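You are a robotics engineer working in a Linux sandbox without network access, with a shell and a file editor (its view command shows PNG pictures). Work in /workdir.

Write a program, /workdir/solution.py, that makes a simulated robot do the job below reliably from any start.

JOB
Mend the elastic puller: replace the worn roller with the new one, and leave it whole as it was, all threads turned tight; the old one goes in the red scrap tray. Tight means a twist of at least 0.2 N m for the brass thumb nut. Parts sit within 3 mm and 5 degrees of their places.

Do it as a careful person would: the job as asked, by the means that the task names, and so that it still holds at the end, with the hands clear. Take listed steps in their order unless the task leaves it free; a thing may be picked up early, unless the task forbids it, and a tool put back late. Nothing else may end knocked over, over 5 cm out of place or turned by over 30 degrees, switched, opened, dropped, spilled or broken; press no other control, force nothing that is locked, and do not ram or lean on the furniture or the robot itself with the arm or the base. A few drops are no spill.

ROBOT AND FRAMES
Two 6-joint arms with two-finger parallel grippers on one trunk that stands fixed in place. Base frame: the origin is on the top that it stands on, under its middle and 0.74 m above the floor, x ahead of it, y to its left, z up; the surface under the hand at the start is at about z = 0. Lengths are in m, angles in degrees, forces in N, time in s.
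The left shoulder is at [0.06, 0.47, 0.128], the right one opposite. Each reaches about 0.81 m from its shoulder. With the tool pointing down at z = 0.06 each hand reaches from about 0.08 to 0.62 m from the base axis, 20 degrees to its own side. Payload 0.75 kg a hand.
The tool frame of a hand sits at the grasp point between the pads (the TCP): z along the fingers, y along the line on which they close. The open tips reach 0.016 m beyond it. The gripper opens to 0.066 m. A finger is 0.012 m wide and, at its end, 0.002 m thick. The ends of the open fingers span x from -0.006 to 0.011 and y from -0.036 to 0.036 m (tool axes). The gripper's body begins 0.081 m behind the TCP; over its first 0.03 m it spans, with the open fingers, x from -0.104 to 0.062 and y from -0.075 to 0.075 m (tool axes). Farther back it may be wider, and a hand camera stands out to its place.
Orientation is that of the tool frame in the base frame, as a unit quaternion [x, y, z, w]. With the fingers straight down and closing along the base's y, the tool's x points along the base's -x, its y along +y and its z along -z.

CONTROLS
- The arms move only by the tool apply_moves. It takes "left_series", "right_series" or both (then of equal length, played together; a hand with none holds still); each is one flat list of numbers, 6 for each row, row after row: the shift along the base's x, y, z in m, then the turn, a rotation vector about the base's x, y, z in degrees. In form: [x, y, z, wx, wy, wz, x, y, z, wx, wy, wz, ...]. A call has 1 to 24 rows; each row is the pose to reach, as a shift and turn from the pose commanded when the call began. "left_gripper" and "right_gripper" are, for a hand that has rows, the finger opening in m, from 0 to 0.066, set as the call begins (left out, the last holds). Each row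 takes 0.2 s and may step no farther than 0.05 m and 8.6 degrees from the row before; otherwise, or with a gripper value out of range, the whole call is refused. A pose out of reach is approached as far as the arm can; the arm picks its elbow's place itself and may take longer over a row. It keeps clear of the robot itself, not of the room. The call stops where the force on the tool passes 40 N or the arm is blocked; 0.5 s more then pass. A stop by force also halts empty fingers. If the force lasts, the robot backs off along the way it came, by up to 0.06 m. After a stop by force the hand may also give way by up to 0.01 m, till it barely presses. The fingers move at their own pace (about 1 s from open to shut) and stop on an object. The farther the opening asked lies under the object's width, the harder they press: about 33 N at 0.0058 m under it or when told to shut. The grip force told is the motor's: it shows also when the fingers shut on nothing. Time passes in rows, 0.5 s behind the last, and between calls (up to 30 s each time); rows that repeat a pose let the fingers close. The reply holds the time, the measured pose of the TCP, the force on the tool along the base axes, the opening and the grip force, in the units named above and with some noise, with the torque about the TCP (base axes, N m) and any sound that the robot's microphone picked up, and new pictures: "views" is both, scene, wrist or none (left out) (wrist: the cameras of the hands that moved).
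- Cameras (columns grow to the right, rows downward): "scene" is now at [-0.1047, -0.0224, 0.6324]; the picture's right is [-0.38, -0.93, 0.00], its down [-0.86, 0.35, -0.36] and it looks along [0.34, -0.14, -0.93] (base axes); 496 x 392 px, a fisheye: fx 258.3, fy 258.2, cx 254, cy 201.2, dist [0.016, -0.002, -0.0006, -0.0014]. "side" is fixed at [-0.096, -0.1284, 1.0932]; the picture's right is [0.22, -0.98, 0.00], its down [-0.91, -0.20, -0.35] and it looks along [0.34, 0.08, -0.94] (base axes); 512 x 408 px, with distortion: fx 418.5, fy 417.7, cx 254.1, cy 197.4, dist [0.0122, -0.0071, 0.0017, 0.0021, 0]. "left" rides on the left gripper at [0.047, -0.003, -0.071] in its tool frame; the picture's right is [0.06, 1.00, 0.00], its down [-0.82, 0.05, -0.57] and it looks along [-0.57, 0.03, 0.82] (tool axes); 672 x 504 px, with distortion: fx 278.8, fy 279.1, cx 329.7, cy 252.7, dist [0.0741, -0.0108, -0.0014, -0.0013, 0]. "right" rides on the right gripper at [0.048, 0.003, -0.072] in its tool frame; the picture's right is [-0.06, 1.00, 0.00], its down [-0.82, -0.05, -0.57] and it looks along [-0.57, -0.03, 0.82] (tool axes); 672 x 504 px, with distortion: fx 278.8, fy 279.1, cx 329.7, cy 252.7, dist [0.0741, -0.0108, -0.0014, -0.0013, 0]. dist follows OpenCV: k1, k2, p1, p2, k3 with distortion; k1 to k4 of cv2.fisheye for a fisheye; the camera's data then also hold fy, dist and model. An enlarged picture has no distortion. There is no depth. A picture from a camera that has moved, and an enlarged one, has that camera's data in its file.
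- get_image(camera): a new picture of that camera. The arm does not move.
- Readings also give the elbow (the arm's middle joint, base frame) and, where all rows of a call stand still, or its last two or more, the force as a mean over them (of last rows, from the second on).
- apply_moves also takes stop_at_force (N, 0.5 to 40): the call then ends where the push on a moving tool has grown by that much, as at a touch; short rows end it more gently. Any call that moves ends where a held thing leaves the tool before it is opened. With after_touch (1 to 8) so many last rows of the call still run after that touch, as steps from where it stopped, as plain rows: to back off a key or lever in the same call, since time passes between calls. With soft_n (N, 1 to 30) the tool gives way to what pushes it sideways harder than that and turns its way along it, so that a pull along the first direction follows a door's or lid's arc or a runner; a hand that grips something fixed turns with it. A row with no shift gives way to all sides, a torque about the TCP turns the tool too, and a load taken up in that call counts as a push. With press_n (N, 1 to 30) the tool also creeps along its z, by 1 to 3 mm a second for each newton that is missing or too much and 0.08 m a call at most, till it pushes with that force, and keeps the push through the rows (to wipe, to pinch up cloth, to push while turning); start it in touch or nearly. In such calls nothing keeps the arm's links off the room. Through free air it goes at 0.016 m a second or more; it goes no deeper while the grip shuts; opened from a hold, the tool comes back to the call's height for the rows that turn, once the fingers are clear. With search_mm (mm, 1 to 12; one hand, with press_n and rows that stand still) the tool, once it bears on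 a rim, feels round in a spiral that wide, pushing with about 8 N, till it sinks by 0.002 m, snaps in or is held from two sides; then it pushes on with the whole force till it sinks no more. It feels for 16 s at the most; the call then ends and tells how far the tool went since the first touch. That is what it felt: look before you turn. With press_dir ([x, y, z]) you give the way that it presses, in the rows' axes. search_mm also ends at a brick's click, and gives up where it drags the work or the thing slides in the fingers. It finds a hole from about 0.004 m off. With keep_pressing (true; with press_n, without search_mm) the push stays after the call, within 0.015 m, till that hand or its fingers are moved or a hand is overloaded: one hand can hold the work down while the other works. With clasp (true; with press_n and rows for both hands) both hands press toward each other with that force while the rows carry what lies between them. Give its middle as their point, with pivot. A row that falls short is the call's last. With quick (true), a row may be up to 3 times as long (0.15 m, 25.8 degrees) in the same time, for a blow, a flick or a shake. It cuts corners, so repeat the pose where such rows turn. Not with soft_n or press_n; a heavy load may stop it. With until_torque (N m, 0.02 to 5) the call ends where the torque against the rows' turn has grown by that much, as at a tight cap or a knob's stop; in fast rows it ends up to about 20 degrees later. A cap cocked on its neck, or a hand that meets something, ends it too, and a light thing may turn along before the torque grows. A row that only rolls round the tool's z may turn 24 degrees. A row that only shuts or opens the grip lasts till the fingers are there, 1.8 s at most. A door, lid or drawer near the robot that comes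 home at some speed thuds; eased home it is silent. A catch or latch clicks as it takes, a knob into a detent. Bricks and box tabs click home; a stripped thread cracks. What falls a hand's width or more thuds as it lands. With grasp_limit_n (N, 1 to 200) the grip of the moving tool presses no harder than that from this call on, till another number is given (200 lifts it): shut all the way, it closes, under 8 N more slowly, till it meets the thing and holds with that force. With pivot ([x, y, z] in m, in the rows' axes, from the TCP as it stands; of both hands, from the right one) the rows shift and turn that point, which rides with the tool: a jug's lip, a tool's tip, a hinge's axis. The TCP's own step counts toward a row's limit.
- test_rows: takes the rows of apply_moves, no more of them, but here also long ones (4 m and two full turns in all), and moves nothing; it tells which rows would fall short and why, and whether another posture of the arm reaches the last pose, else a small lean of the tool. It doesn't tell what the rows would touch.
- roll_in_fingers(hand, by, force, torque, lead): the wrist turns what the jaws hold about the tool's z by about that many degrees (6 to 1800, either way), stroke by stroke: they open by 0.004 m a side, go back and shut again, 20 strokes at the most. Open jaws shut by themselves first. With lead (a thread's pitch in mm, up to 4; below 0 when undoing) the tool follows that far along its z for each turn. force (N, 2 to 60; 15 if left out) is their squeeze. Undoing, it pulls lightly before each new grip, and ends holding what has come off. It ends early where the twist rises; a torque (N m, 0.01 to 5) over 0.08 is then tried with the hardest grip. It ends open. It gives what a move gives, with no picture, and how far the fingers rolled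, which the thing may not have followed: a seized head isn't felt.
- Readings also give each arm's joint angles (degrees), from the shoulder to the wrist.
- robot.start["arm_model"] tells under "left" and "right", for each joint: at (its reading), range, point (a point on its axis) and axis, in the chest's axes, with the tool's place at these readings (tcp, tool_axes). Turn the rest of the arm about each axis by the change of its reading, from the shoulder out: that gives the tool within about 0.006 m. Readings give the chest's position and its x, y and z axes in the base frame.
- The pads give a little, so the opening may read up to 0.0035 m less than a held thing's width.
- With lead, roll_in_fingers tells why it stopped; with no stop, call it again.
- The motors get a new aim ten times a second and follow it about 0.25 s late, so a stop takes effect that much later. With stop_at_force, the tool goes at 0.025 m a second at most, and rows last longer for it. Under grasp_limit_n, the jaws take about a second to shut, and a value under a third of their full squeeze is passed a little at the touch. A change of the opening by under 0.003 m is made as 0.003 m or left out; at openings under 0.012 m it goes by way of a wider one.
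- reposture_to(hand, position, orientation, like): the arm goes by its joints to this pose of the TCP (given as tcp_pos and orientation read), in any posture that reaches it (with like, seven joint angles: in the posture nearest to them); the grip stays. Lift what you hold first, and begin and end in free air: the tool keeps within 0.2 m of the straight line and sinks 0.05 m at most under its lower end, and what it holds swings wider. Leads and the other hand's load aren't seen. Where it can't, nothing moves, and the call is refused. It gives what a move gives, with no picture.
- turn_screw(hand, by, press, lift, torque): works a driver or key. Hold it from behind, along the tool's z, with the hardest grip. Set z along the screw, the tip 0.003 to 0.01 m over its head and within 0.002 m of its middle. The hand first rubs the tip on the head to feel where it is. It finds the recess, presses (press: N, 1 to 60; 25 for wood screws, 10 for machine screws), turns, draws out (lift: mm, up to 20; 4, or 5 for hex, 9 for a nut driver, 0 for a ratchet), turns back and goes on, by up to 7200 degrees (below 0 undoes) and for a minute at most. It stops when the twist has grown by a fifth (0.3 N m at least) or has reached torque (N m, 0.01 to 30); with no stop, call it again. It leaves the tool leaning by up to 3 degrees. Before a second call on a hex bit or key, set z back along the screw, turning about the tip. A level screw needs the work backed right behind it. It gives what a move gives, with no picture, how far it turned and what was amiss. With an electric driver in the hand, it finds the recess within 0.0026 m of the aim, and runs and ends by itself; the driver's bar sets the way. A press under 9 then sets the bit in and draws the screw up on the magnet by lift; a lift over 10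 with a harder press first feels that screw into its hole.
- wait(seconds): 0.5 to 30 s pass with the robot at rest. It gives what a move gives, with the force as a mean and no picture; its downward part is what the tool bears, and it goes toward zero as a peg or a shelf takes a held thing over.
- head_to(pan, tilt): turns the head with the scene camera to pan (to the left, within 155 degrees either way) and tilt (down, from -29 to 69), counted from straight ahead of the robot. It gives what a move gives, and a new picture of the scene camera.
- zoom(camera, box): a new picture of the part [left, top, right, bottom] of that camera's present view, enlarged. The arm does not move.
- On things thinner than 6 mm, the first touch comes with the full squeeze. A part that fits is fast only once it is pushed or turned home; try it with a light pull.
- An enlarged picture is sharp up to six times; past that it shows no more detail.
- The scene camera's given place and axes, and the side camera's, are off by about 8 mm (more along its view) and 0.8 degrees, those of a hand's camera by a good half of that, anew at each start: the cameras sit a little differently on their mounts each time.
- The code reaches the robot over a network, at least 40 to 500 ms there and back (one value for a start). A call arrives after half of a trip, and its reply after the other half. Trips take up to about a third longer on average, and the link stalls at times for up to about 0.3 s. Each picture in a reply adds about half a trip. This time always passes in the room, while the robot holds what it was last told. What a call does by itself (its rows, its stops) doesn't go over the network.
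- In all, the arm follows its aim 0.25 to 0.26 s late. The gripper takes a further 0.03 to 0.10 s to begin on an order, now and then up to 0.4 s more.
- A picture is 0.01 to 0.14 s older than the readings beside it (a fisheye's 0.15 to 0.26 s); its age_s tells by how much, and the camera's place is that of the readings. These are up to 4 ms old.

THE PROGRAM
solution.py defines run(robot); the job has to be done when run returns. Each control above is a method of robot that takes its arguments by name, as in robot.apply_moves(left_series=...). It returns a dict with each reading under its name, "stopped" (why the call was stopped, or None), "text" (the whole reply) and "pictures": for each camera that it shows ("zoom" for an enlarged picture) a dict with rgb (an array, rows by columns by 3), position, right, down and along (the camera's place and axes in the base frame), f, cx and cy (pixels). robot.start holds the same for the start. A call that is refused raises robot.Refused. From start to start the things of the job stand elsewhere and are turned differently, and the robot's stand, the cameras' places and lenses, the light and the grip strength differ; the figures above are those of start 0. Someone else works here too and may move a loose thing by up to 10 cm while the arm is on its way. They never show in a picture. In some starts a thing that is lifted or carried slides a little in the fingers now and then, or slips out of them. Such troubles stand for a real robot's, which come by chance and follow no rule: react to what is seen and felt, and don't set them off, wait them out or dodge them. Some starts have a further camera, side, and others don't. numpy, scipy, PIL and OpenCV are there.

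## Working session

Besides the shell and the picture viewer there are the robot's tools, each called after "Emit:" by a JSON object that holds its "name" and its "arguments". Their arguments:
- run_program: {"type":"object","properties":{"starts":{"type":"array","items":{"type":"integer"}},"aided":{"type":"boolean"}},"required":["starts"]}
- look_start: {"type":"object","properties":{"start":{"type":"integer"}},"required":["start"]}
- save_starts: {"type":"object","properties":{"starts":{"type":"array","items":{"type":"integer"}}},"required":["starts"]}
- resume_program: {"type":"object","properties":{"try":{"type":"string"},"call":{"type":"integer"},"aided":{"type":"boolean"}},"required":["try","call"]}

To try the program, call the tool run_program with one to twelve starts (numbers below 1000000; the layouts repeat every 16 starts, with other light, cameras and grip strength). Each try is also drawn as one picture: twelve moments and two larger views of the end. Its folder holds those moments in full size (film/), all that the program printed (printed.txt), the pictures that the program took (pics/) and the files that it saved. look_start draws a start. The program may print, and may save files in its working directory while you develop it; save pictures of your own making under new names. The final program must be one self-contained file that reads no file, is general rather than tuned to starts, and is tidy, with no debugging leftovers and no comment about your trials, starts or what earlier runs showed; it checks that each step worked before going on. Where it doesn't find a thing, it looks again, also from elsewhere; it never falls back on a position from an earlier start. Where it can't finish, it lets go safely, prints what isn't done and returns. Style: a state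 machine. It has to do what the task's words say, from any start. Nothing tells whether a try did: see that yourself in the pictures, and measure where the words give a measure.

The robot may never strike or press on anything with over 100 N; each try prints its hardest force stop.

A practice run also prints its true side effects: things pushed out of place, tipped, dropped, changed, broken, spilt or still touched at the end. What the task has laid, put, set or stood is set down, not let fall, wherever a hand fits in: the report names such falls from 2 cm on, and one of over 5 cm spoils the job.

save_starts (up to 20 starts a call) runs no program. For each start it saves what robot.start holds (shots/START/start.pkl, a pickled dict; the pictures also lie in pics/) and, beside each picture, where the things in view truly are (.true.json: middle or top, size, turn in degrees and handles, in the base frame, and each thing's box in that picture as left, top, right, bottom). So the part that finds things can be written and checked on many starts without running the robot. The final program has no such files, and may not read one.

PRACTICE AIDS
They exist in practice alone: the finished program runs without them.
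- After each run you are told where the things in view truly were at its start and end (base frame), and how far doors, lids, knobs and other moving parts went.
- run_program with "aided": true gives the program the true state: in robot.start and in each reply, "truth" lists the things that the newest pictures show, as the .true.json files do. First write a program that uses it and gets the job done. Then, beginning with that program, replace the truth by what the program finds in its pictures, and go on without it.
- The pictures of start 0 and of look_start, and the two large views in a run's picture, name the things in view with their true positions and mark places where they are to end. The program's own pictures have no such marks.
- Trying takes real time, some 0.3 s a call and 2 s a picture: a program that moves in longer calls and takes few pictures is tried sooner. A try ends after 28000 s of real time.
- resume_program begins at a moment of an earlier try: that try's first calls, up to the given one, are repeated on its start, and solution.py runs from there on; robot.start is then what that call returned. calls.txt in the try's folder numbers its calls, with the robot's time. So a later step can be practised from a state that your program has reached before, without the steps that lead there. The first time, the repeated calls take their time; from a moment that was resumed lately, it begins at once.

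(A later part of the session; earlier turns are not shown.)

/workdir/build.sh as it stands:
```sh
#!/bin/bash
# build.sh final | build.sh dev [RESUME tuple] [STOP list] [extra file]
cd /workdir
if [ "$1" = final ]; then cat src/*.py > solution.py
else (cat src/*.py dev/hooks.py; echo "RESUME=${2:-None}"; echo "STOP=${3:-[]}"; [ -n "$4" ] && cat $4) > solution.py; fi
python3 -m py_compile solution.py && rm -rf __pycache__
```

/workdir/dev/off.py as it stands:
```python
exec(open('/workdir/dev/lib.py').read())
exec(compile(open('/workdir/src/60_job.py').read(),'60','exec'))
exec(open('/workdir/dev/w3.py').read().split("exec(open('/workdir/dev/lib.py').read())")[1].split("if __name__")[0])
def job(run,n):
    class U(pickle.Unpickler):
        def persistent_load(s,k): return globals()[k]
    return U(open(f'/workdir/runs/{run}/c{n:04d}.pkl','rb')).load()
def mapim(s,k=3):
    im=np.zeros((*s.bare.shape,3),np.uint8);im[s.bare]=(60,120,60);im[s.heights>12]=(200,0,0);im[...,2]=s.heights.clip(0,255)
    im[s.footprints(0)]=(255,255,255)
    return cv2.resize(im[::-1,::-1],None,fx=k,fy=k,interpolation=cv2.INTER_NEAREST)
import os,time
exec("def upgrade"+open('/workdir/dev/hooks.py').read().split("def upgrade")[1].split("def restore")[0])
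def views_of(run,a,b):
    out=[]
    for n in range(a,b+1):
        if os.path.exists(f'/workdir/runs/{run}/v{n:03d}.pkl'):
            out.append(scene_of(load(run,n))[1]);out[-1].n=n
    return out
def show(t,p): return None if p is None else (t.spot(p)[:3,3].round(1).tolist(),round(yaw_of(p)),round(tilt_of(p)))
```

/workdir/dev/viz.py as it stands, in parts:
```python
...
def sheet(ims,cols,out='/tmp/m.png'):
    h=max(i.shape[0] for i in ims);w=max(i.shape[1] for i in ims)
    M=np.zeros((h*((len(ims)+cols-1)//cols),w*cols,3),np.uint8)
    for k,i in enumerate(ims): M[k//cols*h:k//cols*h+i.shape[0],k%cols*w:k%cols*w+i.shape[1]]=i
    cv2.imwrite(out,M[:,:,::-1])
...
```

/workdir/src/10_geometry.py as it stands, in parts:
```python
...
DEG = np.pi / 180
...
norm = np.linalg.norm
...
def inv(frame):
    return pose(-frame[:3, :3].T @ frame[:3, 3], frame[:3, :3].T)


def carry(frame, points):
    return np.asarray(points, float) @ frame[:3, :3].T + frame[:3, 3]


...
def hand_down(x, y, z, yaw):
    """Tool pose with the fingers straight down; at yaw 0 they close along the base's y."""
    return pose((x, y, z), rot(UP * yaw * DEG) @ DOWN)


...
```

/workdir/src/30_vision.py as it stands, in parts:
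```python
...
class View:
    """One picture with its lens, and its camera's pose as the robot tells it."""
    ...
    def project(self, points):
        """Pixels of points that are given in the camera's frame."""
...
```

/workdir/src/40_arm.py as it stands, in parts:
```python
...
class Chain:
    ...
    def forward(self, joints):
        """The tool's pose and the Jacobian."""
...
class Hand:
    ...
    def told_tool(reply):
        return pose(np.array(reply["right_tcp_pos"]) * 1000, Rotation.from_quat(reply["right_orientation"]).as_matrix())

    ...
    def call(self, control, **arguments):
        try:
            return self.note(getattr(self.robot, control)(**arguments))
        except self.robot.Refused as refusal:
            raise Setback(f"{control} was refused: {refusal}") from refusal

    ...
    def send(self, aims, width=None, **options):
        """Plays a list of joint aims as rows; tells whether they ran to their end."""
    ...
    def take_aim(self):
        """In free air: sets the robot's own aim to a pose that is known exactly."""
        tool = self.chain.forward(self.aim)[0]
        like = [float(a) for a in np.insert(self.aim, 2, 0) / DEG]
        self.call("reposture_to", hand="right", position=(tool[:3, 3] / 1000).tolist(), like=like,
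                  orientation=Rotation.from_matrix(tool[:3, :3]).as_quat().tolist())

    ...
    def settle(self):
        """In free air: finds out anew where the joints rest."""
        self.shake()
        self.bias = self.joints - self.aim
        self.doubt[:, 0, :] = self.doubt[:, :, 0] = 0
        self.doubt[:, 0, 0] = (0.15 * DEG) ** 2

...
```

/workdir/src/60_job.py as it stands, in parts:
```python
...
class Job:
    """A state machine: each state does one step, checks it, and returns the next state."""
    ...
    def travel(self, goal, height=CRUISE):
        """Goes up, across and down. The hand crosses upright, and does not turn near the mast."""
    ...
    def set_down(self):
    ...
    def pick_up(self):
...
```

```bash
cd /workdir; d=$(ls -d runs/* | tail -1); echo $d; grep -v "^  look" $d/log.txt | cut -c1-260 | head -90
```

```text
runs/027_start98
== 269 survey left thumb nut t=522 real 0
  found [('scrap tray', array([-143.,   24.,    0.]), -26, 'tilt 0', False, 0), ('hand wheel', array([ -95., -101.,    0.]), 166, 'tilt 0', True, 0), ('right thumb nut', array([ -23., -137.,    0.]), 45, 'tilt 0', True, 0), ('left thumb nut', array([-169.,   5
== 286 choose left thumb nut t=559 real 74
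== 286 examine left thumb nut t=559 real 74
  locate scrap tray 1.00 n73 [-142.66   24.12    0.  ] d [ 0.43 -0.05  0.  ] yaw -27.1
  * examined left thumb nut (array([-166.1 ,   58.42,    4.  ]), 'tilt 89 yaw -108')
== 294 choose left thumb nut t=605 real 113
== 294 pick_up left thumb nut t=605 real 113
== 294 drag left thumb nut t=605 real 113
== 305 choose left thumb nut t=638 real 143
== 305 examine left thumb nut t=638 real 143
  locate scrap tray 0.99 n98 [-141.94   23.61    0.  ] d [ 0.72 -0.51  0.  ] yaw -27.4
  * examined left thumb nut (array([-150.33,   52.81,    4.  ]), 'tilt 90 yaw -116')
== 312 choose left thumb nut t=656 real 165
== 312 pick_up left thumb nut t=656 real 165
  locate left thumb nut 0.91 n147 [-146.1    60.99   16.64] d [0.26 0.1  0.  ] yaw -116.6
  locate left thumb nut 0.87 n135 [-146.12   60.62   16.64] d [-0.02 -0.37  0.  ] yaw -116.5
  grip [-151.53   50.48   29.53] F[-0.2 -3.6 -1.1] T0.01 w24.8 g33
  held 0.86 [-7.54  0.19 15.36] vs grasp [-0.01 -0.19  0.23  0.13  0.05  0.01] w24.8 n 100/99 lean 75.0 
== 326 choose left thumb nut t=685 real 192
== 326 set_down left thumb nut t=685 real 192
  held 0.83 [-7.63  0.2  15.43] vs grasp [ 0.04 -0.2   0.13  0.08 -0.06  0.  ] w24.8 n 98/93 lean 74.9 
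  held 0.89 [-7.74  0.13 15.54] vs grasp [ 0.13 -0.13 -0.    0.19 -0.03  0.03] w24.8 n 104/91 lean 74.9 
  slide True miss [0.53 0.11 0.79] F[-0.8  2.3 -3.9] T0.04 w24.8 g32
== 336 choose left thumb nut t=705 real 219
== 336 examine left thumb nut t=705 real 219
  * examined left thumb nut (array([-143.24,  -77.8 ,    0.  ]), 'tilt 88 yaw -153')
== 343 choose left thumb nut t=724 real 240
== 343 pick_up left thumb nut t=724 real 240
  locate left thumb nut 0.91 n119 [-135.26  -72.88   12.45] d [-0.01  0.79  0.  ] yaw -151.2
  locate left thumb nut 0.81 n104 [-135.95  -72.83   12.45] d [-0.69  0.05  0.  ] yaw -150.1
  grip [-151.16  -80.58   24.39] F[-1.   2.  -0.4] T0.05 w24.8 g33
  held 0.84 [-3.8   0.05 20.34] vs grasp [-0.21 -0.05  0.   -0.02  0.16 -0.  ] w24.8 n 83/95 lean 43.7 
== 358 choose left thumb nut t=754 real 263
== 358 set_down left thumb nut t=754 real 263
  held 0.89 [-3.79 -0.02 20.58] vs grasp [-0.04  0.02 -0.16 -0.05  0.3  -0.  ] w24.8 n 88/89 lean 43.9 
  held 0.84 [-3.79 -0.   20.5 ] vs grasp [-0.1   0.   -0.11 -0.03  0.21  0.  ] w24.8 n 83/95 lean 43.8 
  slide True miss [-0.45  0.53  1.26] F[-1.5 -3.7 -0.7] T0.03 w24.8 g33
== 371 choose left thumb nut t=781 real 292
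== 371 examine left thumb nut t=781 real 292
  examined left thumb nut (array([-146.38,  -76.58,    0.  ]), 'tilt 0 yaw -13')
== 379 choose left thumb nut t=804 real 318
== 379 take_off bridge t=804 real 318
== END 379 setbacks 1
```

Emit:
{"name": "resume_program", "arguments": {"try": "025_start100", "call": 526}}

```text
start 100: the program ran to its end; ended at 1171 s after 92 calls; force stops 0; side effects: ep nut1 is still touched; picture: runs/028_start100/film.png
truly, at the start (base frame, m): new roller middle [0.21, -0.113, 0.013], turned 128.0 degrees; side flange middle [0.345, -0.11, 0.098], turned -90.0 degrees; bearing bridge middle [0.345, -0.11, 0.111], turned -90.0 degrees; brass thumb nut middle [0.345, -0.056, 0.125], turned -90.0 degrees; brass thumb nut middle [0.345, -0.164, 0.125], turned -90.0 degrees; hand wheel middle [0.345, -0.11, 0.128], turned -90.0 degrees; worn roller middle [0.345, -0.11, 0.079], turned -90.0 degrees; red scrap tray top [0.421, -0.199, 0.004], turned -91.0 degrees; cartridge heater middle [0.286, 0.425, 0.03], turned -90.0 degrees; cartridge heater middle [0.322, 0.425, 0.03], turned -90.0 degrees; cartridge heater middle [0.358, 0.425, 0.03], turned -90.0 degrees; scrap tray middle [0.421, -0.199, 0.015], turned -91.0 degrees; elastic puller leaflet middle [0.589, -0.249, 0.133], turned -92.0 degrees; cup die leaflet middle [0.604, 0.285, 0.133], turned -90.0 degrees; ceramic spacer middle [0.28, 0.16, 0.014], turned -90.0 degrees; ceramic spacer middle [0.335, 0.16, 0.014], turned -90.0 degrees
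truly, at the end (base frame, m): new roller middle [0.345, -0.11, 0.079], turned 89.0 degrees; side flange middle [0.345, -0.11, 0.098], turned 13.0 degrees; bearing bridge middle [0.345, -0.111, 0.111], turned -90.0 degrees; brass thumb nut middle [0.285, -0.26, 0.009], turned -56.0 degrees; brass thumb nut middle [0.249, -0.118, 0.056], turned 54.0 degrees; hand wheel middle [0.253, -0.207, 0.009], turned -7.0 degrees; worn roller middle [0.421, -0.2, 0.017], turned -91.0 degrees; red scrap tray top [0.421, -0.199, 0.004], turned -91.0 degrees; scrap tray middle [0.421, -0.199, 0.015], turned -91.0 degrees; steel thumb nut middle [0.28, 0.1, 0.012], turned -90.0 degrees; steel thumb nut middle [0.335, 0.1, 0.012], turned -90.0 degrees; ceramic spacer middle [0.28, 0.16, 0.014], turned -90.0 degrees; ceramic spacer middle [0.335, 0.16, 0.014], turned -90.0 degrees; cartridge heater middle [0.286, 0.425, 0.03], turned -90.0 degrees; cartridge heater middle [0.322, 0.425, 0.03], turned -90.0 degrees; insulating plate middle [0.41, 0.125, 0.011], turned -90.0 degrees
```

Emit:
{"name": "resume_program", "arguments": {"try": "025_start99", "call": 371}}

```text
start 99: the program ran to its end; ended at 852 s after 68 calls; force stops 0; side effects: ep roller is still touched; picture: runs/029_start99/film.png
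truly, at the start (base frame, m): new roller middle [0.25, -0.121, 0.013], turned -29.0 degrees; side flange middle [0.345, -0.11, 0.098], turned -90.0 degrees; bearing bridge middle [0.345, -0.11, 0.111], turned -90.0 degrees; brass thumb nut middle [0.345, -0.056, 0.125], turned -90.0 degrees; brass thumb nut middle [0.345, -0.164, 0.125], turned -90.0 degrees; hand wheel middle [0.345, -0.11, 0.128], turned -90.0 degrees; worn roller middle [0.345, -0.11, 0.079], turned -90.0 degrees; red scrap tray top [0.378, -0.305, 0.004], turned 67.0 degrees; cartridge heater middle [0.286, 0.425, 0.03], turned -90.0 degrees; cartridge heater middle [0.322, 0.425, 0.03], turned -90.0 degrees; cartridge heater middle [0.358, 0.425, 0.03], turned -90.0 degrees; scrap tray middle [0.378, -0.305, 0.015], turned 67.0 degrees; elastic puller leaflet middle [0.605, -0.264, 0.133], turned -90.0 degrees; cup die leaflet middle [0.604, 0.285, 0.133], turned -90.0 degrees; ceramic spacer middle [0.28, 0.16, 0.014], turned -90.0 degrees; ceramic spacer middle [0.335, 0.16, 0.014], turned -90.0 degrees
truly, at the end (base frame, m): new roller middle [0.143, -0.104, 0.058], turned 89.0 degrees; side flange middle [0.238, -0.02, 0.006], turned -105.0 degrees; bearing bridge middle [0.189, -0.199, 0.005], turned -90.0 degrees; brass thumb nut middle [0.273, -0.248, 0.009], turned -59.0 degrees; brass thumb nut middle [0.2, -0.081, 0.009], turned -9.0 degrees; hand wheel middle [0.249, -0.188, 0.009], turned 0.0 degrees; worn roller middle [0.38, -0.305, 0.017], turned -98.0 degrees; red scrap tray top [0.378, -0.305, 0.004], turned 67.0 degrees; steel thumb nut middle [0.28, 0.1, 0.012], turned -90.0 degrees; steel thumb nut middle [0.335, 0.1, 0.012], turned -90.0 degrees; cartridge heater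 middle [0.286, 0.425, 0.03], turned -90.0 degrees; cartridge heater middle [0.322, 0.425, 0.03], turned -90.0 degrees; ceramic spacer middle [0.28, 0.16, 0.014], turned -90.0 degrees; cartridge heater middle [0.358, 0.425, 0.03], turned -90.0 degrees; scrap tray middle [0.378, -0.305, 0.015], turned 67.0 degrees; ceramic spacer middle [0.335, 0.16, 0.014], turned -90.0 degrees
```

```bash
cd /workdir; for d in $(ls -d runs/* | tail -2); do echo $d; grep -v "^  look\|choose" $d/log.txt | cut -c1-160 | head -60; done
```

```text
runs/028_start100
== 526 survey right thumb nut t=953 real 0
  push [-125.13   28.67  300.13] F[-4.2 -9.7 -7.9] T-0.04 w65.5 g0
  push [-28.89 -24.85 308.84] F[ -7.4 -10.   -9.4] T0.00 w65.5 g0
  found [('scrap tray', array([ 76., -89.,   0.]), 89, 'tilt 0', False, 0), ('hand wheel', array([-91., -97.,   0.]), 0, 'tilt 0', True, 0), ('right thumb nut',
== 543 examine right thumb nut t=990 real 65
  * examined right thumb nut (array([-104.37,  -64.58,    0.  ]), 'tilt 180 yaw 3')
== 551 pick_up right thumb nut t=1035 real 99
  locate right thumb nut 0.82 n156 [-104.76  -64.35   18.  ] d [-0.39  0.23  0.  ] yaw 3.2
  locate right thumb nut 0.82 n158 [-104.67  -64.24   18.  ] d [0.08 0.11 0.  ] yaw 3.2
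  grip [-107.76  -59.71   20.18] F[1.8 6.9 0.2] T-0.03 w24.9 g33
  held 0.74 [-2.85  0.    5.61] vs grasp [-0.25 -0.43 -0.23 -0.04  0.   -0.01] w24.9 n 111/110 lean 135.0 
== 562 set_down right thumb nut t=1059 real 119
  held 0.74 [-3.01  0.02  5.93] vs grasp [-0.43 -0.72 -0.11 -0.03  0.05  0.  ] w24.9 n 113/118 lean 135.0 
  held 0.78 [-2.81 -0.13  5.64] vs grasp [-0.14 -0.49 -0.17  0.02 -0.01 -0.  ] w24.9 n 118/117 lean 135.1 
  slide True miss [ 1.58 -0.81  1.09] F[ 0.5 -1.4 -1.4] T0.02 w24.9 g33
== 574 examine right thumb nut t=1086 real 150
  * examined right thumb nut (array([-120.13,  -22.22,    0.  ]), 'tilt 60 yaw -72')
== 582 pick_up right thumb nut t=1106 real 170
  locate right thumb nut 0.96 n94 [-122.17  -14.65    6.91] d [-0.07 -0.    0.  ] yaw -73.4
  locate right thumb nut 0.91 n99 [-121.79  -14.24    6.91] d [0.38 0.4  0.  ] yaw -74.5
  grip [-117.95  -29.36   24.05] F[ 2.4 -0.5  0.1] T0.10 w24.9 g33
  held 0.87 [ 0.57  0.16 23.51] vs grasp [-0.4  -0.11 -0.48  0.03 -0.09  0.01] w24.9 n 82/79 lean 15.4 
== 596 set_down right thumb nut t=1134 real 192
  held 0.88 [ 0.61  0.09 23.41] vs grasp [-0.38 -0.04 -0.38 -0.02 -0.06  0.  ] w24.9 n 83/82 lean 15.5 
  held 0.87 [ 0.61  0.08 23.42] vs grasp [-0.38 -0.04 -0.39 -0.02 -0.09  0.  ] w24.9 n 83/80 lean 15.4 
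  slide True miss [-0.32 -2.24  1.27] F[-3.  -5.  -1.5] T0.06 w24.9 g33
  locate right thumb nut 1.00 n101 [-96.35  -8.97   0.  ] d [-0.35 -2.97  0.  ] yaw -30.0
== 607 pick_up right thumb nut t=1154 real 216
  locate right thumb nut 0.86 n112 [-96.36  -8.75   0.  ] d [-0.02  0.22  0.  ] yaw -30.3
  locate right thumb nut 0.79 n102 [-96.31  -8.8    0.  ] d [ 0.05 -0.05  0.  ] yaw -30.3
  grip [-96.57  -9.66  24.93] F[-3.5 -5.   0.1] T0.00 w24.6 g33
  held 0.80 [-0.75 -0.09 25.09] vs grasp [-0.53  0.09 -0.16 -0.03  0.04 -0.  ] w24.6 n 74/80 lean 0.1 
== 618 put_on right thumb nut t=1171 real 232
== END 618 setbacks 2
runs/029_start99
== 371 survey new roller t=691 real 0
  found [('scrap tray', array([  33., -195.,    0.]), 67, 'tilt 0', False, 0), ('hand wheel', array([-97., -78.,   0.]), 90, 'tilt 0', True, 0), ('right thumb n
== 388 examine new roller t=727 real 44
  examined new roller (array([-54.64,  -5.17,   0.  ]), 'tilt 0 yaw -122')
== 396 pick_up new roller t=759 real 69
  locate new roller 0.84 n131 [-54.43  -5.17   0.  ] d [ 0.21 -0.    0.  ] yaw -122.3
  locate new roller 0.77 n99 [-54.57  -5.21   0.  ] d [-0.13 -0.04  0.  ] yaw -121.0
  grip [-62.67  -5.3   25.58] F[ 0.4  1.2 -0.3] T-0.02 w38.2 g32
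  held 0.95 [-3.16 -0.21 27.35] vs grasp [0. 0. 0. 0. 0. 0.] w38.2 n 127/147 lean 25.6 
  * SLID
== 408 set_down new roller t=790 real 93
  held 0.81 [-4.9  -0.09 25.5 ] vs grasp [0. 0. 0. 0. 0. 0.] w38.2 n 106/126 lean 31.1 
  * SLID
== 412 set_down new roller t=801 real 103
  held 0.91 [-4.94 -0.14 25.61] vs grasp [-0.06 -0.   -0.11 -0.02  0.03  0.49] w38.2 n 142/142 lean 31.1 
  held 0.90 [-4.89 -0.16 25.53] vs grasp [-0.08 -0.01 -0.02 -0.01  0.01  0.36] w38.2 n 140/140 lean 31.1 
  slide True miss [1.61 0.02 2.16] F[-1.5 -3.   2.7] T0.03 w38.2 g33
  locate new roller 0.90 n165 [-202.04    5.87    0.  ] d [ 1.96 -0.13  0.  ] yaw -0.9
== 424 pick_up new roller t=825 real 124
  locate new roller 0.88 n194 [-202.28    5.81    0.  ] d [-0.23 -0.06  0.  ] yaw -0.3
  locate new roller 0.96 n211 [-202.06    5.74    0.  ] d [ 0.22 -0.06  0.  ] yaw -1.6
  grip [-200.04    7.41   29.27] F[-0.6 -2.3 -0.2] T0.03 w38.4 g33
  held 0.97 [ 1.98 -0.07 29.44] vs grasp [ 0.44  0.33 -0.17 -0.19  0.01  0.65] w38.4 n 200/201 lean 0.3 
== 439 put_on new roller t=852 real 142
== END 439 setbacks 1
```

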